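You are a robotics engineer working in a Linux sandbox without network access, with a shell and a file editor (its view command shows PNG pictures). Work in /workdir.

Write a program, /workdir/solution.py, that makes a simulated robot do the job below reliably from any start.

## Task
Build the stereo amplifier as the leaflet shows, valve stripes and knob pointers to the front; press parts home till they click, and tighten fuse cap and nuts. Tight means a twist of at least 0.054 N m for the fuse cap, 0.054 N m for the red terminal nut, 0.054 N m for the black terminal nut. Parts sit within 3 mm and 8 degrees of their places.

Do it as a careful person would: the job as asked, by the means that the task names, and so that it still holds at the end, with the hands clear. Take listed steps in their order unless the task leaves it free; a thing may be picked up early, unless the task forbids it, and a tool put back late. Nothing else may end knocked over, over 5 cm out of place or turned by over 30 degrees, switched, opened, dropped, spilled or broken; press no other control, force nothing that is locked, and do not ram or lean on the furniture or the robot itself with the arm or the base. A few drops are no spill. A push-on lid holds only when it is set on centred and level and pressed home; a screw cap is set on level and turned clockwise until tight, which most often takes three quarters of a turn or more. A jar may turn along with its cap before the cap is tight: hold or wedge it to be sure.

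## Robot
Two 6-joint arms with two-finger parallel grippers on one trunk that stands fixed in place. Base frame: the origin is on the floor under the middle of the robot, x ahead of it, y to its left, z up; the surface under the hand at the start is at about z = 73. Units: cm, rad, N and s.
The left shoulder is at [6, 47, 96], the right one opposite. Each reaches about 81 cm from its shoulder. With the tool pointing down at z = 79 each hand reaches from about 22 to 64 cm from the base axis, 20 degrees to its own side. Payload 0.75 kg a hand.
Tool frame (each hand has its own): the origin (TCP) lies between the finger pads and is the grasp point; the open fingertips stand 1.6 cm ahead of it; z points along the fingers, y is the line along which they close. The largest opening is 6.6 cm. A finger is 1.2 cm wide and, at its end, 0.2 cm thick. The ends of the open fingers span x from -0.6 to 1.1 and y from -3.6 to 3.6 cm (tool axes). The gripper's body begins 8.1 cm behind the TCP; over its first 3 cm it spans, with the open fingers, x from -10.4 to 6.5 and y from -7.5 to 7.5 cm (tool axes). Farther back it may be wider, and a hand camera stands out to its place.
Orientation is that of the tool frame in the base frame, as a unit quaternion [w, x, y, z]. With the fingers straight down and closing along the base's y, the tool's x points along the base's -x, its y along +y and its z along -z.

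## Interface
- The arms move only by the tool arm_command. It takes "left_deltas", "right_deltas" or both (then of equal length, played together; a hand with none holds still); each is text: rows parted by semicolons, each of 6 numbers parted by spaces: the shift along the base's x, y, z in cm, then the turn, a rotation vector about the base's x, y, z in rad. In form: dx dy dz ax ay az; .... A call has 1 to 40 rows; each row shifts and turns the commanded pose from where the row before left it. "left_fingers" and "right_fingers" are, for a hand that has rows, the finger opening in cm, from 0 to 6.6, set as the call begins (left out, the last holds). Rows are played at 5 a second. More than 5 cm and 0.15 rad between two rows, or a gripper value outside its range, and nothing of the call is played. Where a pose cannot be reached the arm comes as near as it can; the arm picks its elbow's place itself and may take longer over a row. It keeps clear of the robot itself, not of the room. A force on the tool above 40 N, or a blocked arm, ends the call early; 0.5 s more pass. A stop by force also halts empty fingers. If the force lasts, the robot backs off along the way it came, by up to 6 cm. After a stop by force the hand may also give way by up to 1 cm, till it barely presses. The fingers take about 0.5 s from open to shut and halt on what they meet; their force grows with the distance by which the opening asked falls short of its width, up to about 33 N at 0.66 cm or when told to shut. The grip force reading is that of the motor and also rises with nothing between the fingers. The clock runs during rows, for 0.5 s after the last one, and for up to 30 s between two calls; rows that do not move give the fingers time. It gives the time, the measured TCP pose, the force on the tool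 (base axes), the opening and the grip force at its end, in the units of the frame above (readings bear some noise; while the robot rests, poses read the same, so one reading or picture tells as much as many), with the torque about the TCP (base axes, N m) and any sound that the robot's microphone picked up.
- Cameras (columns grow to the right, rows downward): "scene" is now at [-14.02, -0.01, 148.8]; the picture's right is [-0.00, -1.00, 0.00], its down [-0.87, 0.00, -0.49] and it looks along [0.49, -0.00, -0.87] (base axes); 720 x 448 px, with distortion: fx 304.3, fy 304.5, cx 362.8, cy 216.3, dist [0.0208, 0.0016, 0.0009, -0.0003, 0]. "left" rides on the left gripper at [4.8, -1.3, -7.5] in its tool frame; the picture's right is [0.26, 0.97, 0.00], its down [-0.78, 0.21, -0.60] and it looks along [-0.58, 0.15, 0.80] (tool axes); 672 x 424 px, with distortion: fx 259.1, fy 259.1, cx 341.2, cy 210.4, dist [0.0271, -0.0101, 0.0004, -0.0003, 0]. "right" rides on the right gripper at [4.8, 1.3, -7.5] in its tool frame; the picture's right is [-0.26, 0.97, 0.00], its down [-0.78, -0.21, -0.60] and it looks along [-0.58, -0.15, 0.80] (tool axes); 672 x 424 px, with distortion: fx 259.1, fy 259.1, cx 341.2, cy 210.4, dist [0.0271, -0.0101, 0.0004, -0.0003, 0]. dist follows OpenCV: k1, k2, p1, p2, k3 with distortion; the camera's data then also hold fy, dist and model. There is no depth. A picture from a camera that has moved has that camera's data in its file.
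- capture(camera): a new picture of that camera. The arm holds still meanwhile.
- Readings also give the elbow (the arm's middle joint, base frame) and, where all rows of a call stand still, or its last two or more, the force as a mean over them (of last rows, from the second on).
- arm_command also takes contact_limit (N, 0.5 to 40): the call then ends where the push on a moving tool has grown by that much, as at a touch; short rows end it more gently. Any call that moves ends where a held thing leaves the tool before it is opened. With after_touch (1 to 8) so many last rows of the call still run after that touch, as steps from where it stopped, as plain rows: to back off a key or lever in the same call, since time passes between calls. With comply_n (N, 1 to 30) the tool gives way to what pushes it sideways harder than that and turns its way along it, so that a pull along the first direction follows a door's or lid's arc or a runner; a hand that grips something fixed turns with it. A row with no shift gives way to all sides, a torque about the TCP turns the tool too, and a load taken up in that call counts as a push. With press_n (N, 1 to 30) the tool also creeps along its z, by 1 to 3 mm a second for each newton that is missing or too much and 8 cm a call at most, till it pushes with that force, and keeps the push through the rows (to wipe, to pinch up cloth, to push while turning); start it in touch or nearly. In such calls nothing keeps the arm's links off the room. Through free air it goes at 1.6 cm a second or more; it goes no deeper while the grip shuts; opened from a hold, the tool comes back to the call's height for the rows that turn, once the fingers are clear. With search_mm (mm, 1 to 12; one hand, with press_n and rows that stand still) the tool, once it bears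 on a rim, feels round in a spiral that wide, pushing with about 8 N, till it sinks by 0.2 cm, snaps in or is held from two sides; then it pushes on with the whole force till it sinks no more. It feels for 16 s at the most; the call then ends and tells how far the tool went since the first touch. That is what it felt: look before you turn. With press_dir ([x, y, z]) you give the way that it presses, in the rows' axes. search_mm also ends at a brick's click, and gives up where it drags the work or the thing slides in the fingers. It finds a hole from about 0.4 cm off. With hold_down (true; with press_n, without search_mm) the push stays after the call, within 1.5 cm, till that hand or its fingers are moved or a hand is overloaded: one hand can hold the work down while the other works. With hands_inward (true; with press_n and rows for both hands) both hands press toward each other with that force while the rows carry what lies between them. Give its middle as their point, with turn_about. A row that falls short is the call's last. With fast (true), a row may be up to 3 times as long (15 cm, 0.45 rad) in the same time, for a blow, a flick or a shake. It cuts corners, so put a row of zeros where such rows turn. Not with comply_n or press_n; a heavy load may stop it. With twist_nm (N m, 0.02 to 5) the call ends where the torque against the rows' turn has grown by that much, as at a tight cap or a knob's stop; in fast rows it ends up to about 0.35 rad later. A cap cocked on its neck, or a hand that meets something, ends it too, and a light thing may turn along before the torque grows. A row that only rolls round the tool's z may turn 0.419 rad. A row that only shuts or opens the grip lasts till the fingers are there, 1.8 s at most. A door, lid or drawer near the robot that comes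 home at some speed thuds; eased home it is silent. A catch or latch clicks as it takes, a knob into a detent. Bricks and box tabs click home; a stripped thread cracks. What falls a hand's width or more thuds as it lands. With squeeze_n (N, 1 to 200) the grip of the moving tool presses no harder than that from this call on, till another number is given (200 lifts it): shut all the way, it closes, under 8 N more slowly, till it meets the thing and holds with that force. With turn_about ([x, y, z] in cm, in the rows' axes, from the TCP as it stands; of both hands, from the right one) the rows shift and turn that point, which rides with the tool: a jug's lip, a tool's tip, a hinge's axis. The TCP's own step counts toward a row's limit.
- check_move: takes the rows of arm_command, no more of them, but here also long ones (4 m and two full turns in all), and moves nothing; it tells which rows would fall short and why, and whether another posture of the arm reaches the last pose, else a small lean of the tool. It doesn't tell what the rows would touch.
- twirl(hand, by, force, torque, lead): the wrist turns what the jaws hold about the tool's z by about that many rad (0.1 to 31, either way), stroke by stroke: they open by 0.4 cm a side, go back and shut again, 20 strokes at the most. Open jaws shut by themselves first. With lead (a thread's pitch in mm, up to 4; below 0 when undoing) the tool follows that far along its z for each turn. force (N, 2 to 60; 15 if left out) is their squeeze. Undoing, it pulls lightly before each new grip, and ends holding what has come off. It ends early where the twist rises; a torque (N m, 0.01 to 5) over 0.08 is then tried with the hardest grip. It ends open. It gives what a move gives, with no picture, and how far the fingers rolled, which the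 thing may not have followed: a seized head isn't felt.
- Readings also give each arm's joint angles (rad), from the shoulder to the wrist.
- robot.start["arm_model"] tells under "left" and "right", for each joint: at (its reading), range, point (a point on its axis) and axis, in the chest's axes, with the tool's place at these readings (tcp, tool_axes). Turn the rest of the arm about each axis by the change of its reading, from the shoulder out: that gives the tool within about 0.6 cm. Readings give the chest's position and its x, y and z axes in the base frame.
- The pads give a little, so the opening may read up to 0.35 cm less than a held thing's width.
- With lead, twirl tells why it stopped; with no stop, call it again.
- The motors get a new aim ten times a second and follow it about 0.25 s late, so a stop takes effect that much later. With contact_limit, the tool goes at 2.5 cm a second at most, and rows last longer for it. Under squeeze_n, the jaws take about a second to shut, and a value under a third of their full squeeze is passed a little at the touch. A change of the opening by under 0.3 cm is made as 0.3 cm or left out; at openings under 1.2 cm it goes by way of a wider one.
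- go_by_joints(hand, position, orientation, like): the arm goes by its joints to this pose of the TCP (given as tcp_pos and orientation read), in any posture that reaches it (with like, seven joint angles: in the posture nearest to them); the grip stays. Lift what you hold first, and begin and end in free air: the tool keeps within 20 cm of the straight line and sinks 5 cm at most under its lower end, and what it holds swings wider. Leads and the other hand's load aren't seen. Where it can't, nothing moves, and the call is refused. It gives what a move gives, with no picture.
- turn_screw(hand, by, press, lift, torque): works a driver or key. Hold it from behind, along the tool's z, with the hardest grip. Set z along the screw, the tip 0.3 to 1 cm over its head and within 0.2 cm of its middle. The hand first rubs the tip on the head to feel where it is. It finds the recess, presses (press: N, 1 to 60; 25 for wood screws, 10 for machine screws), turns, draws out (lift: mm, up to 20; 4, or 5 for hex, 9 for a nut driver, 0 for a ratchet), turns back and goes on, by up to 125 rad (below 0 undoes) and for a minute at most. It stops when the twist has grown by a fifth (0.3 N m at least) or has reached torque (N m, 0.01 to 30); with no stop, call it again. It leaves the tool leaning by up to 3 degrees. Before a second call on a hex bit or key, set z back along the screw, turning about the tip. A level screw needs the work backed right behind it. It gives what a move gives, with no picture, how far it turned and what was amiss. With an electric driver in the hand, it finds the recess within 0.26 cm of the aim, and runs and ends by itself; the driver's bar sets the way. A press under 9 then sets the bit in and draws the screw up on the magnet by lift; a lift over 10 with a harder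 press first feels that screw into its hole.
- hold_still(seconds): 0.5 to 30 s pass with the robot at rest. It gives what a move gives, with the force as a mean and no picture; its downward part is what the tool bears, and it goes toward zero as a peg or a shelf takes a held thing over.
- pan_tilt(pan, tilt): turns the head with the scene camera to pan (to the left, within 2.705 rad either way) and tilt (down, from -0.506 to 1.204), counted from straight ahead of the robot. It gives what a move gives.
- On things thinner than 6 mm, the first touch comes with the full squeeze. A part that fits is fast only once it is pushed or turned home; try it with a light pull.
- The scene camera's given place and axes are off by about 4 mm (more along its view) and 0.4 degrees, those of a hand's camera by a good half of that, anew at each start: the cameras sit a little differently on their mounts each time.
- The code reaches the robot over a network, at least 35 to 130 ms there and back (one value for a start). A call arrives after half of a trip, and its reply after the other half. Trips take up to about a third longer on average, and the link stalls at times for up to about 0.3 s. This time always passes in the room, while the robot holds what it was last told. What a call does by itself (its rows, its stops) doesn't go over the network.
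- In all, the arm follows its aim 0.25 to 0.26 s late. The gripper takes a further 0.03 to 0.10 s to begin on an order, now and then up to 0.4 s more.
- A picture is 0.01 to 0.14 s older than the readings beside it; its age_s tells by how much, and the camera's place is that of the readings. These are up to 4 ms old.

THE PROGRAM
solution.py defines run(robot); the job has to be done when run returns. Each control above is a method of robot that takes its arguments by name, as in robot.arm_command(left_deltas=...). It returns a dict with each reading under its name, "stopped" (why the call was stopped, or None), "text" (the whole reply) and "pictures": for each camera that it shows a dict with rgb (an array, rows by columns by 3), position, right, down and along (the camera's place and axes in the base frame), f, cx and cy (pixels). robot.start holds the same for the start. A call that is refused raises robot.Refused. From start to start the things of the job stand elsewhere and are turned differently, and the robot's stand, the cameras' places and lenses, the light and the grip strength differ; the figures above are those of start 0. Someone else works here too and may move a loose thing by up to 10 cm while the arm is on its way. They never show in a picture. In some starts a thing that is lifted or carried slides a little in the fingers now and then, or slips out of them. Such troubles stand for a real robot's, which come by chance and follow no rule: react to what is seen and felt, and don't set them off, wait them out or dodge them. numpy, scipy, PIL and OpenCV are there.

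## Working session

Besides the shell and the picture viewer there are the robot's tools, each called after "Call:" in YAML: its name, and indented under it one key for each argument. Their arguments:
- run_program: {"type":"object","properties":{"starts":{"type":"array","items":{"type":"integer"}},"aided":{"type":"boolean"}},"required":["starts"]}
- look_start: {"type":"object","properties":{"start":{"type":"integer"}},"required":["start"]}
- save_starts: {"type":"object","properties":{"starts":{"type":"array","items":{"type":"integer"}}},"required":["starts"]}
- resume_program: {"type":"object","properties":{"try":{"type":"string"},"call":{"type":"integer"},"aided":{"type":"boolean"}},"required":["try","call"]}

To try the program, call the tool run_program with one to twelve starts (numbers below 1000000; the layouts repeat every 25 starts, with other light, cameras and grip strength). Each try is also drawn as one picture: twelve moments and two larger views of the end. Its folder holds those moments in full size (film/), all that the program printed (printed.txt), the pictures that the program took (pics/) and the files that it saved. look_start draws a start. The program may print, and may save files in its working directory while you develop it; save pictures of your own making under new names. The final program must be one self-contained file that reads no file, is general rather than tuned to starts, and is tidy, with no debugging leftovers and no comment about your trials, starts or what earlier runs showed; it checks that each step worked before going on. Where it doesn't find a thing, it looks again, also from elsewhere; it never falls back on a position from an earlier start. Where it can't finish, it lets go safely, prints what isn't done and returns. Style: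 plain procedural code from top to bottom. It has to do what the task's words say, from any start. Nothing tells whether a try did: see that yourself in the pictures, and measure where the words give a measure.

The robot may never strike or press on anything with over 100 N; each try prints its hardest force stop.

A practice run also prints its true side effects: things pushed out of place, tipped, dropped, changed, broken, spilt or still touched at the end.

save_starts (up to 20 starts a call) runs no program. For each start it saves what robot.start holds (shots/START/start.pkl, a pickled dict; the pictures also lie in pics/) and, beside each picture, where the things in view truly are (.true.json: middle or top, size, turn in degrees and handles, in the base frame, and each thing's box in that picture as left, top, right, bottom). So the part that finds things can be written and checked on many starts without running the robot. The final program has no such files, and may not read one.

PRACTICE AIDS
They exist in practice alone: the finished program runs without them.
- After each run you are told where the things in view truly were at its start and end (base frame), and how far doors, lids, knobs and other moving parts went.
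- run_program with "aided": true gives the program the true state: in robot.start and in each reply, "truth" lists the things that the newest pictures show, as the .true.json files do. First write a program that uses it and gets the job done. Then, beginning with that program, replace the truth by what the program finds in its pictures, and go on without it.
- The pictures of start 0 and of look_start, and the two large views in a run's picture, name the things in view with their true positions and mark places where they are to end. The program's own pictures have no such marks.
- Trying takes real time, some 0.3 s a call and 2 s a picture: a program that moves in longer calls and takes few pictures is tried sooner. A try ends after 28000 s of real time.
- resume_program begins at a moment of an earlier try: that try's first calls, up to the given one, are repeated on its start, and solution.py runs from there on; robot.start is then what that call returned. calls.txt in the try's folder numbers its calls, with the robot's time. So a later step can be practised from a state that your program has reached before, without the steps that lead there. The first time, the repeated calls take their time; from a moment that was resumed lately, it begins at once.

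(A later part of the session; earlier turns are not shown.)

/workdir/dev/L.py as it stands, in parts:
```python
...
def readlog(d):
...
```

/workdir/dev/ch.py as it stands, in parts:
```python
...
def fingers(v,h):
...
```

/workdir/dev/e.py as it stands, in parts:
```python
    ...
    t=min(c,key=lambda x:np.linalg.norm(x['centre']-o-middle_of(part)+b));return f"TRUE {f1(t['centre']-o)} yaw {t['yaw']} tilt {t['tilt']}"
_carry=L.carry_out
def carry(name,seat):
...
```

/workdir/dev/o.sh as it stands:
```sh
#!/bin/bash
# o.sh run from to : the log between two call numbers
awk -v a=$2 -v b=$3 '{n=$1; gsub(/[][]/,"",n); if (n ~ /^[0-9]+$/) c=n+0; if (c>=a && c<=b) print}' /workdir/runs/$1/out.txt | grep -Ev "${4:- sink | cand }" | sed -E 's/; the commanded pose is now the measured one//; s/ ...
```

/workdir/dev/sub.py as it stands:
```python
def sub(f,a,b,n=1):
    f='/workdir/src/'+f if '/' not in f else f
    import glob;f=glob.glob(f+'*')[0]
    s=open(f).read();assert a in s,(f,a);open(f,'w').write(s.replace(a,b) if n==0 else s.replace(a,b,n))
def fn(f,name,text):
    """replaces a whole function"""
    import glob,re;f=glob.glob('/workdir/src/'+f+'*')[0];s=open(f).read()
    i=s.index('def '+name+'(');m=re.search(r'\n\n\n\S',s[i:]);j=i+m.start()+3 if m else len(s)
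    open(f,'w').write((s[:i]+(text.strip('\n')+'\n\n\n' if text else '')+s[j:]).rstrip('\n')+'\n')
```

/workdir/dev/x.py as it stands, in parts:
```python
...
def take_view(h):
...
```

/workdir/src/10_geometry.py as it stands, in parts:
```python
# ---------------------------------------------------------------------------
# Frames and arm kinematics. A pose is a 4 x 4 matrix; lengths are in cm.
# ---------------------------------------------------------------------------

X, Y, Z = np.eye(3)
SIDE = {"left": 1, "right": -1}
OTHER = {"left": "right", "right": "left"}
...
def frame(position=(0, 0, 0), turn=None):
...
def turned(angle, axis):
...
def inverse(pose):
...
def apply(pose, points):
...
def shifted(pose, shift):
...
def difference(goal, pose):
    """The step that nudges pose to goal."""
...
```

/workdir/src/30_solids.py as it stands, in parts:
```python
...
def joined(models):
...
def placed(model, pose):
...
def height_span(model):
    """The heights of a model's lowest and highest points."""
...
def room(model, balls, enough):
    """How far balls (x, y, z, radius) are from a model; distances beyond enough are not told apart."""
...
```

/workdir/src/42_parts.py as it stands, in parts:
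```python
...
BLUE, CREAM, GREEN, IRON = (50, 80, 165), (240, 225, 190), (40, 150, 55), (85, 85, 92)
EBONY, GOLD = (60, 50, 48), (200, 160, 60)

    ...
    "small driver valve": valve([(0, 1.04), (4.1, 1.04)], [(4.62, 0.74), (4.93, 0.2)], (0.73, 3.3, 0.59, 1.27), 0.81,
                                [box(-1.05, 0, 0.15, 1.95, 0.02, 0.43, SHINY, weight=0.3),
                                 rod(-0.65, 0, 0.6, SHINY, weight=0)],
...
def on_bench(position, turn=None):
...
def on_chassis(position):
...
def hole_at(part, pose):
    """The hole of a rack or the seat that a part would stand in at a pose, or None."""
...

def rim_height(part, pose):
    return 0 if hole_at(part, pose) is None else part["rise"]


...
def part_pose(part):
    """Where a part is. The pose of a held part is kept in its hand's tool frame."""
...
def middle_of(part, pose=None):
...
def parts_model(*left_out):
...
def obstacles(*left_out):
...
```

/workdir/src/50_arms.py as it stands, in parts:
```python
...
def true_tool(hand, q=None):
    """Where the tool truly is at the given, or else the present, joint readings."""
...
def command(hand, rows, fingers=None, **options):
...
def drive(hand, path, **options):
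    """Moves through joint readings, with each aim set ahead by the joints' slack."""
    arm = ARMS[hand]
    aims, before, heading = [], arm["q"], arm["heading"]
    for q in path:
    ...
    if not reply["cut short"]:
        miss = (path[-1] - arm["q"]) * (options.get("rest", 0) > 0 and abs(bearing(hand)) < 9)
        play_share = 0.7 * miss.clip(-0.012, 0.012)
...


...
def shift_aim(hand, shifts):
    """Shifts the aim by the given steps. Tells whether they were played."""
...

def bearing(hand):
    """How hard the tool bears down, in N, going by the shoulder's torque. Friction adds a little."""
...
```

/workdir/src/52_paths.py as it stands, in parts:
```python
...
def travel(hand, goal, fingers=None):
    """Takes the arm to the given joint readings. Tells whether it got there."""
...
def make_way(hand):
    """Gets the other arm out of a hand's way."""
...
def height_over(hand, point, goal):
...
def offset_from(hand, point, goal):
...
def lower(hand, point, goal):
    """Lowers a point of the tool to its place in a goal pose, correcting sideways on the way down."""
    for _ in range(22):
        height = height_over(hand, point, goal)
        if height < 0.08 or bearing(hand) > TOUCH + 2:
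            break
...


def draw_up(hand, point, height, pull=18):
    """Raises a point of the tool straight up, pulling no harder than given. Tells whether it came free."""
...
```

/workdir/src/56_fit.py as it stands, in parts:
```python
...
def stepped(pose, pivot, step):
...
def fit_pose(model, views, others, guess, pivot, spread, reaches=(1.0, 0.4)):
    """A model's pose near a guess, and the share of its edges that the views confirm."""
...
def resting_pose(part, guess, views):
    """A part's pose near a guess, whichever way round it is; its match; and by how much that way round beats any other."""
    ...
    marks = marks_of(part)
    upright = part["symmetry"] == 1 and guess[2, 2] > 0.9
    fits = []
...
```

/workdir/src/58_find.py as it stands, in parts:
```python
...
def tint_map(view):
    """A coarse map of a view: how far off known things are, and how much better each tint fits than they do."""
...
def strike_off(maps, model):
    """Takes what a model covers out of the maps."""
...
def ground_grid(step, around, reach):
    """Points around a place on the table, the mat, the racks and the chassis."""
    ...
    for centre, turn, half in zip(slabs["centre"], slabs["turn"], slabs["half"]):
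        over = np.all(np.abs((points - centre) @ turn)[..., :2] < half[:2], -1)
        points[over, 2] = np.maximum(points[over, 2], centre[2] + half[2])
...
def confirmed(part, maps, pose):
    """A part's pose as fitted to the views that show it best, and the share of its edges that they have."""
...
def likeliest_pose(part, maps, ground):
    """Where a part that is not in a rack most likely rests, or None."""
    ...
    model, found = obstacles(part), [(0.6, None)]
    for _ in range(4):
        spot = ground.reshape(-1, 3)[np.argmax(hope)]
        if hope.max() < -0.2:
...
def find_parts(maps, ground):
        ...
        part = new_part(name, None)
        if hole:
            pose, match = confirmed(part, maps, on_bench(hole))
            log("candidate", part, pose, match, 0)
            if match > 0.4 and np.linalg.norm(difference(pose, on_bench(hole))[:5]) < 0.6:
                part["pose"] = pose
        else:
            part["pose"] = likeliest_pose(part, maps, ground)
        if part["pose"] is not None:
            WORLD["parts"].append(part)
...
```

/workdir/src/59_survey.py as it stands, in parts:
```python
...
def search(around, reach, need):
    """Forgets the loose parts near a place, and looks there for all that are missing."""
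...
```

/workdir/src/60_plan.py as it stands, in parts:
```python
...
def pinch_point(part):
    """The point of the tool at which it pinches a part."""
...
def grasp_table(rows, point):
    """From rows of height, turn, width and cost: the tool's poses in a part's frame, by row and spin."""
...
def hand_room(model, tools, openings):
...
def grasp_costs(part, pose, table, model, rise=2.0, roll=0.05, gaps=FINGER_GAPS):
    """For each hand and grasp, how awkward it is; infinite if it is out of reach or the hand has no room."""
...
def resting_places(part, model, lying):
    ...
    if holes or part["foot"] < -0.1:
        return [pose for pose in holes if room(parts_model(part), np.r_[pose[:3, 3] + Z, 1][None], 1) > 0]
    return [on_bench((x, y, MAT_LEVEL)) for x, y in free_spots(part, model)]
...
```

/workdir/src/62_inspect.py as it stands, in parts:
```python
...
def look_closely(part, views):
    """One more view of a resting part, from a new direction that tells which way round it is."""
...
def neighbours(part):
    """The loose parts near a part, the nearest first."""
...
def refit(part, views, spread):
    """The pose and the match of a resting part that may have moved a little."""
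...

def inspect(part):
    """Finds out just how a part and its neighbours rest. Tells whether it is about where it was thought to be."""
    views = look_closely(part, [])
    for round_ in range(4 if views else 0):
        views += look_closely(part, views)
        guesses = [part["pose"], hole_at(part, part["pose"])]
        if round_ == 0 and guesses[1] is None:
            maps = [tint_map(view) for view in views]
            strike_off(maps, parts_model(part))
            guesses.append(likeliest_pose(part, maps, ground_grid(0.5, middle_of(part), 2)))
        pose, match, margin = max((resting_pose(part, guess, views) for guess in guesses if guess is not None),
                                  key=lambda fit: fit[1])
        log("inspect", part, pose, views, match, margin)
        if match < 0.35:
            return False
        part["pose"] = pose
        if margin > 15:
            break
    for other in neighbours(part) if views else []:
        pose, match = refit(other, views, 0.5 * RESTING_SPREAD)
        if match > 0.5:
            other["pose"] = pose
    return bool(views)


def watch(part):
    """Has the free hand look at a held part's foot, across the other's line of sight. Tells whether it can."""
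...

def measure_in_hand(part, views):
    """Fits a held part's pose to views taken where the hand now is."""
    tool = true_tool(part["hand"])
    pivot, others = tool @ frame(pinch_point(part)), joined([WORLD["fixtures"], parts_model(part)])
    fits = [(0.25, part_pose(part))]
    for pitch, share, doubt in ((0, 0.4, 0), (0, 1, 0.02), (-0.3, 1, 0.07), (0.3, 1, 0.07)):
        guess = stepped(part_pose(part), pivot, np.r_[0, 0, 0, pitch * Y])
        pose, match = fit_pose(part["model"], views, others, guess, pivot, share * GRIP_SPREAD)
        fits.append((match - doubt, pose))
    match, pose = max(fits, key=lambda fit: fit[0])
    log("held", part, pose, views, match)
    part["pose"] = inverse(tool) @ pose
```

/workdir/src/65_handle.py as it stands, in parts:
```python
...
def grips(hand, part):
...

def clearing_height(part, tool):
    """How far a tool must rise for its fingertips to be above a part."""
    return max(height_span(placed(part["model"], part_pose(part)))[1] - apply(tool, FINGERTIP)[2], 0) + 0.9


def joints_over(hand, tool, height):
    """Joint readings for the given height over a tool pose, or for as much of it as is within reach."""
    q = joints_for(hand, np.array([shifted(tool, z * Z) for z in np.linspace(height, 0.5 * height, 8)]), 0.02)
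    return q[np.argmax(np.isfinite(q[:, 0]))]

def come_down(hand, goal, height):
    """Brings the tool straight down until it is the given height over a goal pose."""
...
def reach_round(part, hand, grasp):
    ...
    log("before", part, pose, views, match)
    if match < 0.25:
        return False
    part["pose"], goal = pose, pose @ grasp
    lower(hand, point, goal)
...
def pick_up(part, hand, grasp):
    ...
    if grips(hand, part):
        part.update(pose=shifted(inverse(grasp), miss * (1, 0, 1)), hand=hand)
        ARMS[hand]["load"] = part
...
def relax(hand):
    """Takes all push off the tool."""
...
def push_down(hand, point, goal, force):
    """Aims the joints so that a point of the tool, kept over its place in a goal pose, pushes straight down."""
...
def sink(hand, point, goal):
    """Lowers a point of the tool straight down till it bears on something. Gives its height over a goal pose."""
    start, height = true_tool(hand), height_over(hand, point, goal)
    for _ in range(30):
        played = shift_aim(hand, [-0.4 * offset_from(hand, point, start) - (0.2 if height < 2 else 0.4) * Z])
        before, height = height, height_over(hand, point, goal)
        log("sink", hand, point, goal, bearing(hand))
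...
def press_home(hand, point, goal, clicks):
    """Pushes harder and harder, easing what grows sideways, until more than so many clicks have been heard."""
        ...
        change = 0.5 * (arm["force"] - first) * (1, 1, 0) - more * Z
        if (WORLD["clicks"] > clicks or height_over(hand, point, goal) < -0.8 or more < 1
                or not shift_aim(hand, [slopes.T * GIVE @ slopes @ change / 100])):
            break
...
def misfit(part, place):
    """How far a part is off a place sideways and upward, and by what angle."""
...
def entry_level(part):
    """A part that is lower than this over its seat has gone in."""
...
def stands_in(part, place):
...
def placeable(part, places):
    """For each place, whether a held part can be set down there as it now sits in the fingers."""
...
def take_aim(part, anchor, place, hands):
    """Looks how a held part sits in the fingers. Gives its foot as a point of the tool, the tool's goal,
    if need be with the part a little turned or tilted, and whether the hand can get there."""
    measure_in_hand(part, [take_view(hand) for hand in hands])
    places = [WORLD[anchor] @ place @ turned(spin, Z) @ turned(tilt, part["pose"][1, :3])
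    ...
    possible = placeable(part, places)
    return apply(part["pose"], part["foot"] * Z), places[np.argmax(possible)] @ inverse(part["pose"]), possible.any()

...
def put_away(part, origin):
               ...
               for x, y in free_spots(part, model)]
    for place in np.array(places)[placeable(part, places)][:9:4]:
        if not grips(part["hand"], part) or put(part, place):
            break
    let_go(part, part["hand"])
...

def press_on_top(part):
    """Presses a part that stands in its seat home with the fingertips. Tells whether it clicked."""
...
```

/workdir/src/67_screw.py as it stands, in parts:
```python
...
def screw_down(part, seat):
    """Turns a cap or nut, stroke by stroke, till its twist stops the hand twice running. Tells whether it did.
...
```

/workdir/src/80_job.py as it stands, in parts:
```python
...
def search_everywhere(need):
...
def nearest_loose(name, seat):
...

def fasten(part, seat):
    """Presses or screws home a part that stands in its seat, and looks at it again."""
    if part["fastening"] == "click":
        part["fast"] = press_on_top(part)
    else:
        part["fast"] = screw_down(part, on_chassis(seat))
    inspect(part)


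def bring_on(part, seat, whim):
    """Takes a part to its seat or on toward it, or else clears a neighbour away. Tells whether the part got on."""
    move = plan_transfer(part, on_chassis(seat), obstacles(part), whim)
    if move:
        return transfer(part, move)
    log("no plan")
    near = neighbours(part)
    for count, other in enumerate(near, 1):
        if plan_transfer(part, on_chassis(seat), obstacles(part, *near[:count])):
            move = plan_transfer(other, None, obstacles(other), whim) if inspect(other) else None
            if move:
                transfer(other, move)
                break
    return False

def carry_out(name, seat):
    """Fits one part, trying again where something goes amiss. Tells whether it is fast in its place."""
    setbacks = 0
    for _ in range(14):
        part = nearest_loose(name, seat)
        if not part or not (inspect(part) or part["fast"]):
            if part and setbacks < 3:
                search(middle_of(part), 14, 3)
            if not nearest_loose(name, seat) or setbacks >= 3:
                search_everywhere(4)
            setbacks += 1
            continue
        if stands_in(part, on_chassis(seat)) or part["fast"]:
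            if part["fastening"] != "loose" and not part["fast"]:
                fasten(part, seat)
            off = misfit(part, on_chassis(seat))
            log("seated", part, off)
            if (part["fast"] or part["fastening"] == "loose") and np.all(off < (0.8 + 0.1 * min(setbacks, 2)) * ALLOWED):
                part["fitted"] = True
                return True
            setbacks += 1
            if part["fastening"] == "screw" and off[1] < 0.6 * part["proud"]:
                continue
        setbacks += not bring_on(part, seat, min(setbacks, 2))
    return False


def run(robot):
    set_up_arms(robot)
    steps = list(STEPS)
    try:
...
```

```bash
cd /workdir; for r in runs/021*; do echo $r; awk '/^==/{n=$2" "$3} /SEATED/{print n, $0}' $r/out.txt | grep -E "small|shield|output valve|rectif" | cut -c1-110; done
```

```text
runs/021_start0
small driver   1330 SEATED True [0.8 2.0 7.1] TRUE [-2.9 5.5 3.2] yaw -90.0 tilt 7
small driver   1386 SEATED True [0.6 0.7 2.3] TRUE [-2.7 -5.4 3.1] yaw -87.0 tilt 1
valve shield   1506 SEATED True [0.1 0.5 0.1] TRUE [-2.6 5.3 3.2] yaw 105.0 tilt 0
valve shield   1579 SEATED True [0.2 0.4 0.2] TRUE [-2.6 -5.3 3.2] yaw 179.0 tilt 0
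output valve   1635 SEATED True [0.5 1.5 1.0] TRUE [0.0 -10.5 4.8] yaw -90.0 tilt 0
rectifier valve   1705 SEATED True [0.2 0.6 0.9] TRUE [0.0 0.0 5.3] yaw -91.0 tilt 0
output valve   1763 SEATED True [0.7 1.4 0.9] TRUE [0.0 10.5 4.8] yaw -90.0 tilt 0
runs/021_start1
small driver   1438 SEATED True [0.7 1.4 5.3] TRUE [-2.9 5.5 3.2] yaw -91.0 tilt 5
small driver   1499 SEATED True [0.3 2.9 2.0] TRUE [-2.7 -5.3 3.3] yaw -91.0 tilt 1
small driver   1565 SEATED True [0.7 2.3 7.7] TRUE [-2.7 -5.6 3.2] yaw -90.0 tilt 8
small driver   1623 SEATED True [0.6 0.9 3.5] TRUE [-2.7 -5.3 3.1] yaw -85.0 tilt 1
valve shield   1698 SEATED True [0.3 0.2 0.2] TRUE [-2.7 5.3 3.2] yaw -167.0 tilt 0
valve shield   1775 SEATED True [0.3 0.5 0.2] TRUE [-2.7 -5.3 3.2] yaw -135.0 tilt 0
output valve   2068 SEATED True [0.2 1.0 1.7] TRUE [0.5 -10.7 4.8] yaw -87.0 tilt 0
rectifier valve   2142 SEATED True [0.1 0.5 1.5] TRUE [0.3 -0.2 5.3] yaw -90.0 tilt 0
runs/021_start12
small driver   1090 SEATED True [0.6 1.3 3.3] TRUE [-2.7 5.3 3.2] yaw -90.0 tilt 3
small driver   1150 SEATED True [0.4 0.7 1.9] TRUE [-2.6 -5.2 3.1] yaw -90.0 tilt 1
valve shield   1274 SEATED True [0.1 0.2 0.2] TRUE [-2.7 5.4 3.2] yaw 131.0 tilt 0
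valve shield   1342 SEATED True [0.2 0.2 0.1] TRUE [-2.7 -5.2 3.2] yaw 46.0 tilt 0
output valve   1411 SEATED True [0.1 1.2 0.1] TRUE [-0.1 -10.4 4.8] yaw -90.0 tilt 0
rectifier valve   1478 SEATED True [0.2 0.9 0.4] TRUE [-0.1 0.1 5.3] yaw -90.0 tilt 0
output valve   1543 SEATED True [0.3 1.3 0.8] TRUE [-0.1 10.6 4.8] yaw -90.0 tilt 0
runs/021_start2
small driver   1334 SEATED True [0.2 0.9 1.3] TRUE [-2.6 5.2 3.1] yaw -90.0 tilt 1
small driver   1391 SEATED True [0.9 1.6 5.7] TRUE [-2.7 -5.5 3.2] yaw -89.0 tilt 6
valve shield   1503 SEATED True [0.2 0.5 0.1] TRUE [-2.6 5.3 3.2] yaw -160.0 tilt 0
valve shield   1573 SEATED True [0.1 0.4 0.1] TRUE [-2.6 -5.3 3.2] yaw -45.0 tilt 0
output valve   1641 SEATED True [0.1 1.2 0.3] TRUE [0.0 -10.5 4.8] yaw -90.0 tilt 0
rectifier valve   1704 SEATED True [0.2 0.7 0.3] TRUE [0.0 0.0 5.3] yaw -90.0 tilt 0
output valve   1764 SEATED True [0.1 1.0 0.6] TRUE [0.0 10.5 4.8] yaw -90.0 tilt 0
runs/021_start6
small driver   1439 SEATED True [0.5 0.8 2.1] TRUE [-2.6 5.2 3.1] yaw -91.0 tilt 2
small driver   1509 SEATED True [0.6 2.0 5.4] TRUE [-2.4 -5.5 3.2] yaw -88.0 tilt 5
valve shield   1576 SEATED True [0.1 0.4 0.2] TRUE [-2.6 5.3 3.2] yaw -144.0 tilt 0
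valve shield   1642 SEATED True [0.1 0.4 0.1] TRUE [-2.6 -5.3 3.2] yaw -163.0 tilt 0
output valve   2152 SEATED True [0.4 1.0 1.3] TRUE [-0.1 -10.6 4.8] yaw -91.0 tilt 0
rectifier valve   2216 SEATED True [0.8 0.3 0.4] TRUE [0.0 -0.1 5.3] yaw -90.0 tilt 0
runs/021_start9
small driver   1229 SEATED True [0.4 0.6 1.2] TRUE [-2.6 5.3 3.1] yaw -92.0 tilt 1
small driver   1452 SEATED True [0.3 1.2 3.8] TRUE [-2.7 -5.4 3.2] yaw -90.0 tilt 4
valve shield   1524 SEATED True [0.1 0.4 0.2] TRUE [-2.6 5.3 3.2] yaw -49.0 tilt 0
valve shield   1591 SEATED True [0.2 0.4 0.1] TRUE [-2.5 -5.3 3.2] yaw -164.0 tilt 0
output valve   1655 SEATED True [0.2 1.2 0.5] TRUE [0.0 -10.5 4.8] yaw -90.0 tilt 0
rectifier valve   1724 SEATED True [0.1 0.5 1.2] TRUE [0.0 0.0 5.3] yaw -91.0 tilt 0
output valve   1783 SEATED True [0.2 1.4 0.8] TRUE [0.0 10.5 4.8] yaw -90.0 tilt 0
```

```bash
cd /workdir/dev; cat > /tmp/a.py <<'E'
import sys;sys.path.insert(0,'/workdir/dev')
from L import *
for s in (0,2,9,12):
    log=readlog(f'021_start{s}');last={}
    print('start',s,len(log), log[-1][0] if log else None)
    for e in log:
        for t in (e[3].get('truth') or []):
            if t['name']=='small driver valve' and t['centre'][2]>81.5 and t['centre'][2]<83:
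                k=int(np.sign(t['centre'][1]-(10 if s in(0,6) else 0)));v=(tuple(t['centre']),t['yaw'],t['tilt'])
                if last.get(k)!=v: print(' ',e[0],k,v);last[k]=v
E
python /tmp/a.py | head -70
```

```text
start 0 0 None
start 2 0 None
start 9 0 None
start 12 0 None
```

```bash
cd /workdir; ls runs/021_start0; dev/o.sh 021_start0 1300 1332; dev/o.sh 021_start1 1470 1500;  dev/o.sh 021_start1 1540 1566; dev/o.sh 021_start0 1365 1388
```

```text
calls.txt
film.png
out.txt
printed.txt
solution.py
    1305 hover [0.2 0.6 6.9] [0.2 -0.2 0.2] 4 F [2 8 4]
    1308 push [0.3 -0.4 5.5] [0.1 -0.0 0.2] 9 F [4 6 9]
   [1309] ['the right : [-0.1, 0.14, -0.12]']
    1309 feel [-0.6 -0.9 4.0] [-2.4 0.3 -4.8] 6 F [6 -2 6]
   [1311] ['heard: snap']
    1311 push [-0.5 -0.3 0.3] [0.1 0.6 -1.0] 11 F [7 6 11]
  1314 held [1313, 1314] [0.46 0.58] d [0.3 0.0 0.6] [1 -1 0] [0.66]
  1314 misfit [0.03 0.09 0.03] True True
  1330 inspect [1328, 1330] [0.59 0.61] d [0.1 0.8 1.1] [-6 -5 1] [0.61 16.53] [-2.9 5.6 3.6] t7 TRUE [-2.9 5.5 3.2] yaw -90.0 tilt 7
  1330 SEATED True [0.8 2.0 7.1] TRUE [-2.9 5.5 3.2] yaw -90.0 tilt 7
== small driver valve -5.3 1330 t 2459.3 cpu 163
    1471 hover [0.2 0.9 6.8] [0.2 -0.1 -0.3] 4 F [4 3 5]
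    1474 push [0.7 0.5 5.8] [0.2 -0.3 -0.2] 11 F [3 3 12]
   [1475] ['the right : [0.07, 0.04, -0.34]']
    1475 feel [0.8 0.7 2.3] [-0.3 0.4 0.2] 6 F [-7 -5 5]
    1477 push [1.1 0.8 2.2] [0.3 -0.1 -0.2] 12 F [9 7 13]
    1478 push [0.9 0.6 1.8] [0.3 -0.2 -0.4] 12 F [6 7 13]
   [1479] ['heard: snap']
    1479 push [0.2 -0.1 -1.6] [1.0 -0.7 -0.6] 17 F [12 13 19]
  1482 held [1481, 1482] [0.54 0.69] d [0.2 0.0 1.7] [0 -0 -0] [0.64]
  1482 misfit [0.02 0.27 0.03] True True
  1493 inspect [1491, 1493] [0.59 0.63] d [-0.3 -0.6 0.4] [-0 -0 -2] [0.53 8.50] [-2.7 -5.3 3.7] t2 TRUE [-2.7 -5.3 3.3] yaw -91.0 tilt 1
  1495 inspect [1491, 1493, 1495] [0.59 0.63 0.63] d [0.3 0.1 -0.2] [-0 -0 1] [0.54 11.91] [-2.7 -5.2 3.7] t2 TRUE [-2.7 -5.3 3.3] yaw -91.0 tilt 1
  1497 inspect [1491, 1493, 1495, 1497] [0.59 0.63 0.63 0.73] d [-0.1 0.4 -0.1] [1 0 1] [0.57 14.93] [-2.7 -5.2 3.7] t2 TRUE [-2.7 -5.3 3.3] yaw -91.0 tilt 1
  1499 inspect [1491, 1493, 1495, 1497, 1499] [0.59 0.63 0.63 0.73 0.64] d [0.1 -0.2 0.0] [-0 -0 -0] [0.57 12.85] [-2.7 -5.2 3.7] t2 TRUE [-2.7 -5.3 3.3] yaw -91.0 tilt 1
  1499 SEATED True [0.3 2.9 2.0] TRUE [-2.7 -5.3 3.3] yaw -91.0 tilt 1
  1499 plan right pitch 25 h 1.0 w 2.08 last 1.7
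    1541 push [-1.3 -0.5 4.8] [-0.4 0.1 0.3] 11 F [6 5 11]
   [1542] ['the right : [0.39, 0.18, -0.13]']
    1542 feel [1.8 0.4 3.0] [-1.8 2.6 0.4] 12 F [-3 7 12]
    1544 push [2.7 0.5 2.8] [0.2 -0.1 0.3] 11 F [1 10 12]
    1545 push [2.4 0.6 2.8] [0.5 -0.5 0.5] 11 F [0 10 12]
   [1546] ['heard: snap']
    1546 push [2.1 0.3 0.3] [1.2 -1.3 0.5] 13 F [10 21 15]
  1549 held [1548, 1549] [0.49 0.63] d [-1.3 -0.3 0.7] [-3 5 -0] [0.67]
  1549 misfit [0.06 0.13 0.07] True True
  1563 inspect [1560, 1563] [0.68 0.45] d [-0.7 -0.8 1.0] [8 -6 -2] [0.63 11.33] [-2.8 -5.5 3.6] t8 TRUE [-2.7 -5.6 3.2] yaw -90.0 tilt 8
  1565 inspect [1560, 1563, 1565] [0.68 0.45 0.57] d [0.1 -0.0 0.0] [0 -0 0] [0.62 22.44] [-2.8 -5.5 3.6] t8 TRUE [-2.7 -5.6 3.2] yaw -90.0 tilt 8
  1565 SEATED True [0.7 2.3 7.7] TRUE [-2.7 -5.6 3.2] yaw -90.0 tilt 8
  1565 plan right pitch 25 h 1.0 w 2.08 last 2.1
    1366 push [0.0 -0.4 4.7] [0.3 0.0 -0.5] 13 F [-3 -1 13]
    1368 push [0.1 -0.5 4.5] [0.3 -0.0 -0.5] 14 F [-4 -5 14]
   [1369] ['heard: snap']
    1369 push [0.0 -0.9 1.0] [0.1 -0.2 -0.4] 17 F [3 6 17]
  1372 held [1371, 1372] [0.49 0.55] d [-0.1 0.4 0.1] [-0 0 -0] [0.65]
  1372 misfit [0.04 0.09 0.01] True True
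  1386 inspect [1384, 1386] [0.62 0.61] d [-0.1 -0.1 -0.2] [-0 0 3] [0.59 20.40] [-2.6 -5.4 3.5] t0 TRUE [-2.7 -5.4 3.1] yaw -87.0 tilt 1
  1386 SEATED True [0.6 0.7 2.3] TRUE [-2.7 -5.4 3.1] yaw -87.0 tilt 1
== valve shield 5.3 1386 t 2548.8 cpu 174
```

```bash
cd /workdir/dev; cp -r ../src /workdir/dev/src_021; cat > /tmp/ed.py <<'E'
import sys;sys.path.insert(0,'/workdir/dev')
from sub import *
sub('42','EBONY, GOLD = (60, 50, 48), (200, 160, 60)','EBONY, GOLD, CHALK = (60, 50, 48), (200, 160, 60), (300, 300, 300)')
sub('42','0.02, 0.43, SHINY, weight=0.3)','0.02, 0.43, CHALK, weight=0.6)')
sub('42','''def rim_height(''','''def vacant(hole, *left_out):
    return room(parts_model(*left_out), np.r_[hole[:3, 3] + Z, 1][None], 1)[0] > 0


def rim_height(''')
sub('60','if room(parts_model(part), np.r_[pose[:3, 3] + Z, 1][None], 1) > 0]','if vacant(pose, part)]')
sub('58','[..., :2] < half[:2], -1)','[..., :2] < half[:2] + 0.5, -1)')
sub('58','for _ in range(4):\n        spot','for _ in range(6):\n        spot')
sub('58','''        if hole:
            pose, match = confirmed(part, maps, on_bench(hole))
            log("candidate", part, pose, match, 0)
            if match > 0.4 and np.linalg.norm(difference(pose, on_bench(hole))[:5]) < 0.6:
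                part["pose"] = pose
        else:
            part["pose"] = likeliest_pose(part, maps, ground)
''','''        if not hole:
            part["pose"] = likeliest_pose(part, maps, ground)
        elif vacant(on_bench(hole)):
            pose, match = confirmed(part, maps, on_bench(hole))
            log("candidate", part, pose, match, 0)
            if match > 0.4 and np.linalg.norm(difference(pose, on_bench(hole))[:5]) < 0.6:
                part["pose"] = pose
''')
sub('56','upright = part["symmetry"] == 1 and guess[2, 2] > 0.9','upright = part["fast"] or (part["symmetry"] == 1 and guess[2, 2] > 0.9)')
fn('62','inspect','''
def inspect(part):
    """Finds out just how a part and its neighbours rest. Tells whether it is about where it was thought to be."""
    views, least = look_closely(part, []), 0.35
    for round_ in range(4 if views else 0):
        views += look_closely(part, views)
        guess = hole_at(part, part["pose"])
        if round_ == 0 and guess is None:
            maps = [tint_map(view) for view in views]
            strike_off(maps, parts_model(part))
            guess = likeliest_pose(part, maps, ground_grid(0.5, middle_of(part), 2))
            least = least if guess is None else 0.22
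        fits = [resting_pose(part, pose, views) for pose in (guess, part["pose"]) if pose is not None]
        pose, match, margin = fits[-1] if fits[-1][1] > fits[0][1] + 0.03 * part["fast"] else fits[0]
        log("inspect", part, pose, views, match, margin)
        if match < least:
            return False
        part["pose"] = pose
        if margin > 15:
            break
    for other in neighbours(part) if views else []:
        pose, match = refit(other, views, 0.5 * RESTING_SPREAD)
        if match > 0.5:
            other["pose"] = pose
    return bool(views)
''')
fn('62','measure_in_hand','''
def measure_in_hand(part, views):
    """Fits a held part's pose to views taken where the hand now is. Tells whether they show it.
    Where the fit is poor, the part may have swung or slid far in the fingers."""
    tool = true_tool(part["hand"])
    pivot, others = tool @ frame(pinch_point(part)), joined([WORLD["fixtures"], parts_model(part)])
    near = [(0, 0, 0.4, 0), (0, 0, 1, 0.02), (-0.3, 0, 1, 0.07), (0.3, 0, 1, 0.07)]
    far = [(pitch, slide * part["top"], 1, 0.15) for pitch in (-0.9, -0.6, -0.3, 0, 0.3, 0.6, 0.9)
           for slide in (-0.15, 0, 0.15)]
    fits = [(0.25, part_pose(part))]
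    for guesses in (near, far):
        for pitch, slide, share, doubt in guesses:
            guess = stepped(part_pose(part) @ frame(slide * Z), pivot, np.r_[0, 0, 0, pitch * Y])
            pose, match = fit_pose(part["model"], views, others, guess, pivot, share * GRIP_SPREAD)
            fits.append((match - doubt, pose))
        match, pose = max(fits, key=lambda fit: fit[0])
        if match > 0.42:
            break
    log("held", part, pose, views, match)
    part["pose"] = inverse(tool) @ pose
    return match > fits[0][0]
''')
sub('50','and abs(bearing(hand)) < 9)','and abs(bearing(hand)) < 9 and not strained(hand))')
sub('50','''def bearing(hand):''','''def strained(hand):
    return np.linalg.norm(ARMS[hand]["force"]) > 29


def bearing(hand):''')
sub('52','''    for _ in range(22):
        height = height_over(hand, point, goal)
        if height < 0.08 or bearing(hand) > TOUCH + 2:''','''    for _ in range(30):
        height = height_over(hand, point, goal)
        if height < 0.08 or bearing(hand) > TOUCH + 2 or strained(hand):''')
fn('65','clearing_height','''
def clearing_height(part, tool):
    """How far a tool must rise for its fingertips to be above a part, and for the hand to have some room."""
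    top = height_span(placed(part["model"], part_pose(part)))[1]
    heights = max(top - apply(tool, FINGERTIP)[2], 0) + np.arange(0.9, 6.5, 0.5)
    spare = hand_room(obstacles(part), np.array([shifted(tool, z * Z) for z in heights]),
                      np.full(len(heights), part["width"] + 1))
    return heights[np.argmax(np.minimum(spare, 0.6) - 0.02 * heights)]
''')
sub('65','np.linspace(height, 0.5 * height, 8)','np.linspace(height, 0.3 * height, 12)')
sub('65','''    if match < 0.25:
        return False
    part["pose"], goal''','''    if match < 0.25 and not coloured_like(part, views, pose):
        return False
    part["pose"], goal''') if 0 else None
fn('65','feel_in','''
def grope(hand):
    """Feels round for a hole. Unless a stop ends that, a stop at the next touch makes the aim known again."""
    if not command(hand, [STILL] * 5, press_n=6, press_dir=[0, 0, -1], search_mm=5)["cut short"]:
        command(hand, [np.r_[-0.2 * Z, 0, 0, 0]] * 35, contact_limit=2)


def feel_in(part, point, goal):
    """Lowers a held part, feeling for its key and its hole where it bears on a rim. Tells whether it went in."""
    hand, level, rim = part["hand"], entry_level(part), np.inf
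    place = goal @ part["pose"]
    while level < sink(hand, point, goal) < rim - 0.4:
        rim, held = height_over(hand, point, goal), part["pose"]
        for spin in KEY_SPINS if part["symmetry"] == 1 else [0]:
            push_down(hand, point, place @ turned(spin, Z) @ inverse(held), 8)
            if height_over(hand, point, goal) < max(rim - 0.35, level):
                part["pose"] = held @ turned(-spin, Z)
                break
        else:
            grope(hand)
            log("feel", hand, point, goal, bearing(hand))
    return height_over(hand, point, goal) <= level
''')
sub('65','''# ---------------------------------------------------------------------------

def loose_opening''','''# ---------------------------------------------------------------------------

KEY_SPINS = np.radians([0, 4, 8, 12, 0, -4, -8, -12, 0])


def loose_opening''')
sub('65','''        if (WORLD["clicks"] > clicks or height_over(hand, point, goal) < -0.8 or more < 1
                or not shift_aim(hand, [slopes.T * GIVE @ slopes @ change / 100])):''','''        slipping = height_over(hand, point, goal) < -0.45 or np.linalg.norm(offset_from(hand, point, goal)) > 0.5
        if (WORLD["clicks"] > clicks or slipping or more < 1
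                or not shift_aim(hand, [slopes.T * GIVE @ slopes @ change / 100])):''')
E
python /tmp/ed.py; grep -h " before " ../runs/021*/out.txt | sed -E 's/.*\[([0-9.]+)\]$/\1/' | sort -n | head -12 | tr '\n' ' '; grep -h -B3 -A3 "the right :\|the left :" ../runs/021_start6/out.txt | grep -v sink | head -0; grep -h "since the first touch" ../runs/021*/out.txt | sed -E 's/^ *\[[0-9]+\]//; s/\[[-0-9., ]+\]//g; s/(left|right)//g' | sort | uniq -c | cut -c1-330
```

```text
0.03 0.37 0.38 0.38 0.38 0.39 0.42 0.42 0.45 0.46 0.47 0.47       5  ['the  tool went since the first touch: ', 'stopped in row 5 ( hand): it sank and bears again, or is held from two sides; the commanded pose is now the measured one']
     28  ['the  tool went since the first touch: ']
```

```bash
cd /workdir; cat > /tmp/a.py <<'E'
import glob,re
for f in sorted(glob.glob('/workdir/runs/0[12][0189]*/out.txt')):
    cur=[];name=''
    def flush():
        if len(cur)>1:
            r=min(m/max(x[1] for x in cur[:i+1]) for i,(n,m) in enumerate(cur))
            if r<.66: print(f.split('/')[-2],name,cur[0][0],'%.2f'%r,[m for n,m in cur][:12])
        cur.clear()
    for l in open(f):
        if l.startswith('=='): flush();name=' '.join(l.split()[1:3])
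        if ' grip ' in l: flush()
        if ' held [' in l: cur.append((l.split()[0],float(re.findall(r'\[([0-9.]+)\]',l)[-1])))
    flush()
E
python /tmp/a.py
```

```text
019_start10 cartridge fuse 76 0.59 [0.66, 0.5, 0.57, 0.51, 0.53, 0.55, 0.54, 0.39]
019_start11 pointer knob 103 0.59 [0.68, 0.47, 0.44, 0.45, 0.44, 0.4, 0.49, 0.49, 0.48, 0.4]
019_start14 cartridge fuse 75 0.59 [0.68, 0.59, 0.54, 0.46, 0.59, 0.63, 0.59, 0.71, 0.55, 0.42]
019_start15 cartridge fuse 78 0.57 [0.65, 0.53, 0.59, 0.54, 0.56, 0.37, 0.46, 0.5, 0.54, 0.53]
019_start9 cartridge fuse 80 0.64 [0.6, 0.52, 0.56, 0.64, 0.52, 0.59, 0.41, 0.61, 0.48, 0.63]
020_start5 red terminal 430 0.58 [0.52, 0.48, 0.45, 0.3]
021_start0 small driver 1152 0.62 [0.78, 0.63, 0.67, 0.48, 0.59, 0.6, 0.8, 0.73, 0.74, 0.71]
021_start1 output valve 1860 0.38 [0.65, 0.55, 0.58, 0.25, 0.25, 0.25, 0.25, 0.25, 0.25, 0.25]
021_start2 cartridge fuse 111 0.63 [0.59, 0.42, 0.43, 0.37]
021_start6 red terminal 559 0.66 [0.64, 0.48, 0.5, 0.42]
021_start6 output valve 1664 0.38 [0.66, 0.59, 0.59, 0.5, 0.54, 0.25, 0.25, 0.25, 0.25]
021_start6 output valve 1843 0.36 [0.7, 0.59, 0.62, 0.25, 0.25, 0.25, 0.27, 0.28, 0.33, 0.33, 0.39, 0.39]
021_start9 small driver 1254 0.37 [0.68, 0.64, 0.67, 0.25]
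```

```bash
cd /workdir/dev; cat > /tmp/ed.py <<'E'
import sys;sys.path.insert(0,'/workdir/dev')
from sub import *
sub('62','''    part["pose"] = inverse(tool) @ pose
    return match > fits[0][0]''','''    part.update(pose=inverse(tool) @ pose, match=max(match, part["match"]))
    return match > 0.5 * part["match"]''')
sub('62','''Tells whether they show it.
    Where the fit is poor, the part may have swung or slid far in the fingers."""''','''Where the fit is poor, the part may have
    swung or slid far in the fingers. Tells whether the views show it about as well as earlier ones did."""''')
sub('65','miss * (1, 0, 1)), hand=hand)','miss * (1, 0, 1)), hand=hand, match=0)')
sub('65','''if need be with the part a little turned or tilted, and whether the hand can get there."""
    measure_in_hand(''','''if need be with the part a little turned or tilted, and whether the part is seen and the hand can get there."""
    seen = measure_in_hand(''')
sub('65','''    return apply(part["pose"], part["foot"] * Z), places[np.argmax(possible)] @ inverse(part["pose"]), possible.any()''',
'''    goal = places[np.argmax(possible)] @ inverse(part["pose"])
    return apply(part["pose"], part["foot"] * Z), goal, seen and possible.any()''')
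fn('65','put','''
def insert(part, anchor, place, hands):
    """Brings a held part from just over a hole into it, and presses it home where it clicks. Tells whether it is in."""
    hand, clicks = part["hand"], WORLD["clicks"]
    latches = anchor == "chassis" and part["fastening"] == "click"
    point, goal, possible = take_aim(part, anchor, place, hands)
    if not possible:
        return False
    lower(hand, point, shifted(goal, part["rise"] * Z))
    log("hover", hand, point, goal, bearing(hand))
    felt = feel_in(part, point, goal)
    for press in (latches, latches, False):
        relax(hand)
        point, goal, possible = take_aim(part, anchor, place, hands)
        part["fast"] = WORLD["clicks"] > clicks
        entered = stands_in(part, shifted(WORLD[anchor] @ place, 0.25 * felt * Z)) or (felt and not latches)
        log("misfit", misfit(part, WORLD[anchor] @ place), felt, entered, part["fast"])
        if part["fast"] or not (entered and press and possible):
            return part["fast"] or (entered and not press)
        press_home(hand, point, goal, clicks)
        felt = False


def put(part, place):
    """Sets a held part in a place; a keyed part that doesn't go in is tried a little turned. Tells whether it is there."""
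    hand, rim = part["hand"], rim_height(part, place)
    anchor = "chassis" if place[2, 3] > WORLD["chassis"][2, 3] and rim else "bench"
    place, hands = inverse(WORLD[anchor]) @ place, [hand]
    point, goal, possible = take_aim(part, anchor, place, hands)
    if not (travel(hand, joints_over(hand, goal, rim + 2.0)) and grips(hand, part)):
        return False
    hands += [OTHER[hand]] * bool(rim and watch(part))
    for spin in (0.11, -0.22, 0.11):
        point, goal, possible = take_aim(part, anchor, place, hands)
        if not (grips(hand, part) and possible and come_down(hand, goal, rim + 1)):
            break
        if not rim:
            lower(hand, point, shifted(goal, 0.3 * Z))
            sink(hand, point, goal)
            relax(hand)
            return height_over(hand, point, goal) < 0.8
        if insert(part, anchor, place, hands):
            return True
        draw_up(hand, point, rim + 1.8 - misfit(part, WORLD[anchor] @ place)[1])
        part["pose"] = part["pose"] @ turned(spin * (part["symmetry"] == 1), Z)
    return False
''')
sub('65','''    for place in np.array(places)[placeable(part, places)][:9:4]:
''','''    for place in np.array(places)[placeable(part, places)][:9:4]:
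        part["match"] = 0
''')
fn('65','press_on_top','''
def press_on_top(part, seat):
    """Presses a part that stands in its seat down with the fingertips: till it clicks, or just to settle it."""
    opening, clicks = 0.85 * part["radius"], WORLD["clicks"]
    table = grasp_table([(0, rot(pitch * Y), opening, 6 - 6 * np.cos(pitch)) for pitch in PITCHES], FINGERTIP)
    top = frame(apply(part["pose"], part["top"] * Z))
    costs = grasp_costs(dict(part, symmetry=1), top, table, obstacles(part), gaps=((0, 0),))
    k, row, spin = np.unravel_index(np.argmin(costs), costs.shape)
    hand, goal = list(SIDE)[k], top @ table["tool"][row, spin]
    if np.isinf(costs.min()) or not (make_way(hand) and travel(hand, joints_over(hand, goal, 2.0), opening)):
        return
    log("top", hand, np.degrees(PITCHES[row]))
    take_view(hand)
    lower(hand, FINGERTIP, shifted(goal, 0.3 * Z))
    sink(hand, FINGERTIP, goal)
    goal = shifted(goal, apply(on_chassis(seat), (part["top"] - 0.4) * Z) - top[:3, 3])
    if part["fast"]:
        for force in (8, 14):
            push_down(hand, FINGERTIP, goal, force)
    else:
        press_home(hand, FINGERTIP, goal, clicks)
    relax(hand)
    draw_up(hand, FINGERTIP, 1.5)
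    part["fast"] |= WORLD["clicks"] > clicks
''')
fn('80','fasten','''
def fasten(part, seat):
    """Presses or screws home a part that stands in its seat, and looks at it again."""
    if part["fastening"] == "screw" and not part["fast"]:
        part["fast"] = screw_down(part, on_chassis(seat))
        inspect(part)
    if part["fastening"] == "click" and not (part["fast"] and np.all(misfit(part, on_chassis(seat)) < 0.6 * ALLOWED)):
        press_on_top(part, seat)
        inspect(part)


def refasten(near):
    """Where a part was heard to spring loose, presses the fitted parts again, the nearest first."""
    latched = [part for part in WORLD["parts"] if part["fitted"] and part["fastening"] == "click"]
    for part in sorted(latched, key=lambda part: math.dist(part["seat"], near))[:5]:
        if WORLD["clicks"] < len(latched):
            part["fast"] = False
            press_on_top(part, part["seat"])
    if WORLD["clicks"] < len(latched):
        print("A part was heard to spring loose, and has not clicked again.")
    WORLD["clicks"] = len(latched)
''')
fn('80','carry_out','''
def carry_out(name, seat):
    """Fits one part, trying again where something goes amiss. Tells whether it is fast in its place."""
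    setbacks, searches = 0, 0
    for _ in range(14):
        part = nearest_loose(name, seat)
        if not part or not (inspect(part) or part["fast"]):
            if part and setbacks < 3:
                search(middle_of(part), 14, 3)
            if not nearest_loose(name, seat) or setbacks >= 3:
                if searches == 3:
                    break
                search_everywhere(4 + searches)
                searches += 1
            setbacks += 1
            continue
        if stands_in(part, on_chassis(seat)) or part["fast"]:
            fasten(part, seat)
            off = misfit(part, on_chassis(seat))
            log("seated", part, off)
            if (part["fast"] or part["fastening"] == "loose") and np.all(off < (0.8 + 0.1 * min(setbacks, 2)) * ALLOWED):
                part.update(fitted=True, seat=seat)
                refasten(seat)
                return True
            setbacks += 1
            if part["fastening"] == "screw" and off[1] < 0.6 * part["proud"]:
                continue
        setbacks += not bring_on(part, seat, min(setbacks, 2))
    return False
''')
E
python /tmp/ed.py; grep -h "heard" ../runs/021*/out.txt | sed -E 's/.*(heard[^'"'"']*).*/\1/' | sort | uniq -c; grep -h -B1 -A3 "pop" ../runs/021*/out.txt | cut -c1-120 | head -40; ls cache | head -30
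```

```text
      8 heard: pop
     89 heard: snap
  1515 grip [0.11 -0.06 0.01] 1.91
   [1517] ['heard: pop']
  1520 held [1520] [0.66] d [-0.0 0.0 0.5] [2 0 -0] [0.68]
  1524 held [1523, 1524] [0.60 0.66] d [-0.4 -0.1 -0.4] [-0 1 -0] [0.63]
  1527 held [1526, 1527] [0.54 0.66] d [-0.2 -0.1 -0.1] [-0 0 0] [0.65]
--
  1579 grip [0.00 0.09 0.06] 1.98
   [1582] ['heard: pop']
  1585 held [1585] [0.28] d [-0.1 0.0 -0.1] [-0 -0 -0] [0.75]
  1589 held [1588, 1589] [0.64 0.62] d [-0.3 -0.1 -0.7] [-0 0 0] [0.71]
  1592 held [1591, 1592] [0.63 0.62] d [-0.1 -0.1 -0.1] [-0 0 0] [0.69]
--
    1931 push [-2.5 3.1 -2.9] [-0.4 -0.5 -0.1] 26 F [-6 6 26]
   [1932] ['heard: pop', 'stopped in row 2 (left hand): the force on the tool passed its limit at 41 N (the readings are
  1935 held [1934, 1935] [0.47 0.60] d [0.0 0.0 0.0] [0 0 0] [0.25]
  1935 misfit [0.69 -0.84 0.05] False False
   [1936] ['heard: snap']
--
    289 push [0.1 0.3 1.5] [-0.6 0.0 0.3] 24 F [-2 0 24]
   [290] ['heard: pop']
  292 held [291, 292] [0.49 0.52] d [0.7 -0.2 -0.7] [-1 -5 -0] [0.69]
  292 misfit [0.09 0.11 0.10] True False
    293 push [0.9 0.3 1.0] [-0.8 -0.5 0.5] 16 F [-2 0 16]
--
  447 grip [-0.07 -0.05 0.04] 1.63
   [448] ['heard: pop']
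  452 held [452] [0.70] d [2.0 -1.9 -1.3] [-6 -8 0] [0.62]
  456 held [455, 456] [0.72 0.65] d [0.0 -0.6 1.3] [2 0 -0] [0.64]
  459 held [458, 459] [0.68 0.65] d [-0.2 0.1 0.1] [6 1 -0] [0.64]
--
  502 grip [0.03 0.03 0.07] 1.65
   [503] ['heard: pop']
  508 held [508] [0.60] d [-0.6 0.1 -2.9] [1 -4 0] [0.55]
  512 held [511, 512] [0.68 0.61] d [-0.3 1.5 4.2] [6 4 0] [0.67]
  515 held [514, 515] [0.68 0.65] d [-0.0 -0.1 -0.3] [0 0 0] [0.66]
--
  1888 held [1887, 1888] [0.42 0.43] d [0.0 0.0 0.0] [0 0 0] [0.25]
   [1890] ['heard: pop']
    1910 hover [0.4 -1.4 16.6] [1.4 -2.0 0.8] 2 F [2 -4 3]
    1911 sink [0.2 -1.5 14.6] [1.3 -2.0 0.7] 1 F [3 -6 2]
pw0.pkl
pw1.pkl
pw10.pkl
pw11.pkl
pw12.pkl
pw13.pkl
pw14.pkl
pw15.pkl
pw16.pkl
pw17.pkl
pw18.pkl
pw19.pkl
pw2.pkl
pw3.pkl
pw4.pkl
pw5.pkl
pw6.pkl
pw7.pkl
pw8.pkl
pw9.pkl
sv0.pkl
sv1.pkl
sv10.pkl
sv11.pkl
sv12.pkl
sv13.pkl
sv14.pkl
sv15.pkl
sv16.pkl
sv17.pkl
```

```bash
cd /workdir; for r in runs/021*; do echo $r; grep -E "^==|heard" $r/out.txt | sed -E "s/^== ([a-z]+) ([a-z]+).*/|\2/; s/.*\[([0-9]+)\].*heard: ([a-z, ]+).*/\1:\2/" | tr '\n' ' '; echo; done; f=$(grep -l "\[290\] \['heard: pop" runs/021*/out.txt | cut -d/ -f2); echo $f;  dev/o.sh $f 275 312
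```

```text
runs/021_start0
|fuse |cap |lamp 287:snap |terminal |terminal |knob 646:snap |knob 698:snap |transformer 761:snap |transformer 860:snap |capacitor 1024:snap |capacitor 1075:snap |driver 1311:snap |driver 1369:snap |shield 1490:snap |shield 1562:snap |valve 1621:snap |valve 1689:snap |valve 1748:snap 
runs/021_start1
|fuse |cap |lamp 620:snap |terminal |terminal |knob 974:snap |knob 1026:snap |transformer 1094:snap |transformer 1196:snap |capacitor 1313:snap |capacitor 1365:snap |driver 1423:snap |driver 1479:snap 1517:pop 1546:snap 1582:pop 1606:snap |shield 1684:snap |shield 1755:snap |valve 1932:pop 1936:snap 2048:snap |valve 2124:snap |valve 
runs/021_start12
|fuse |cap |lamp 308:snap |terminal |terminal |knob 673:snap |knob 732:snap |transformer 793:snap |transformer 860:snap |capacitor 954:snap |capacitor 1009:snap |driver 1073:snap |driver 1133:snap |shield 1259:snap |shield 1325:snap |valve 1394:snap |valve 1463:snap |valve 1527:snap 
runs/021_start2
|fuse |cap |lamp 289:snap 290:pop 327:snap |terminal |terminal |knob 645:snap |knob 702:snap |transformer 802:snap |transformer 900:snap |capacitor 1077:snap |capacitor 1249:snap |driver 1312:snap |driver 1374:snap |shield 1481:snap |shield 1552:snap |valve 1625:snap |valve 1687:snap |valve 1750:snap 
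runs/021_start6
|fuse |cap |lamp 426:snap 448:pop 475:snap 503:pop 526:snap |terminal |terminal |knob 856:snap |knob 906:snap |transformer 973:snap |transformer 1065:snap |capacitor 1269:snap |capacitor 1356:snap |driver 1421:snap |driver 1490:snap |shield 1561:snap |shield 1627:snap |valve 1890:pop 2133:snap |valve 2199:snap |valve 
runs/021_start9
|fuse |cap |lamp 324:snap 348:pop 380:snap |terminal |terminal |knob 725:snap |knob 781:snap |transformer 839:snap |transformer 942:snap |capacitor 1048:snap |capacitor 1098:snap |driver 1211:snap |driver 1435:snap |shield 1508:snap |shield 1574:snap |valve 1641:snap |valve 1707:snap |valve 1768:snap 
021_start2
  276 held [275, 276] [0.66 0.49] d [0.6 -0.3 0.1] [-0 -1 0] [0.70]
  279 held [278, 279] [0.63 0.48] d [-0.2 0.1 0.0] [0 0 -0] [0.70]
    283 hover [0.0 -0.4 6.0] [-0.4 0.4 -0.2] 2 F [-2 -4 3]
    288 push [0.2 0.7 1.8] [0.1 -0.2 -0.1] 14 F [-3 1 14]
   [289] ['heard: snap']
    289 push [0.1 0.3 1.5] [-0.6 0.0 0.3] 24 F [-2 0 24]
   [290] ['heard: pop']
  292 held [291, 292] [0.49 0.52] d [0.7 -0.2 -0.7] [-1 -5 -0] [0.69]
  292 misfit [0.09 0.11 0.10] True False
    293 push [0.9 0.3 1.0] [-0.8 -0.5 0.5] 16 F [-2 0 16]
    294 push [0.9 0.3 1.1] [-0.5 -0.2 0.7] 24 F [-1 0 24]
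    295 push [0.9 0.4 1.0] [-0.2 -0.7 0.8] 29 F [-1 2 29]
    296 push [1.0 0.6 1.1] [0.2 -1.0 0.8] 34 F [-2 -3 35]
  299 held [298, 299] [0.54 0.48] d [0.3 -0.1 0.2] [-1 -2 -0] [0.69]
  299 misfit [0.09 0.22 0.05] True False
  309 inspect [307, 309] [0.67 0.65] d [-0.8 -0.6 -0.2] [-3 1 -1] [0.65 18.53] [-4.2 -15.0 1.7] t4 
  310 top right 0.00
```

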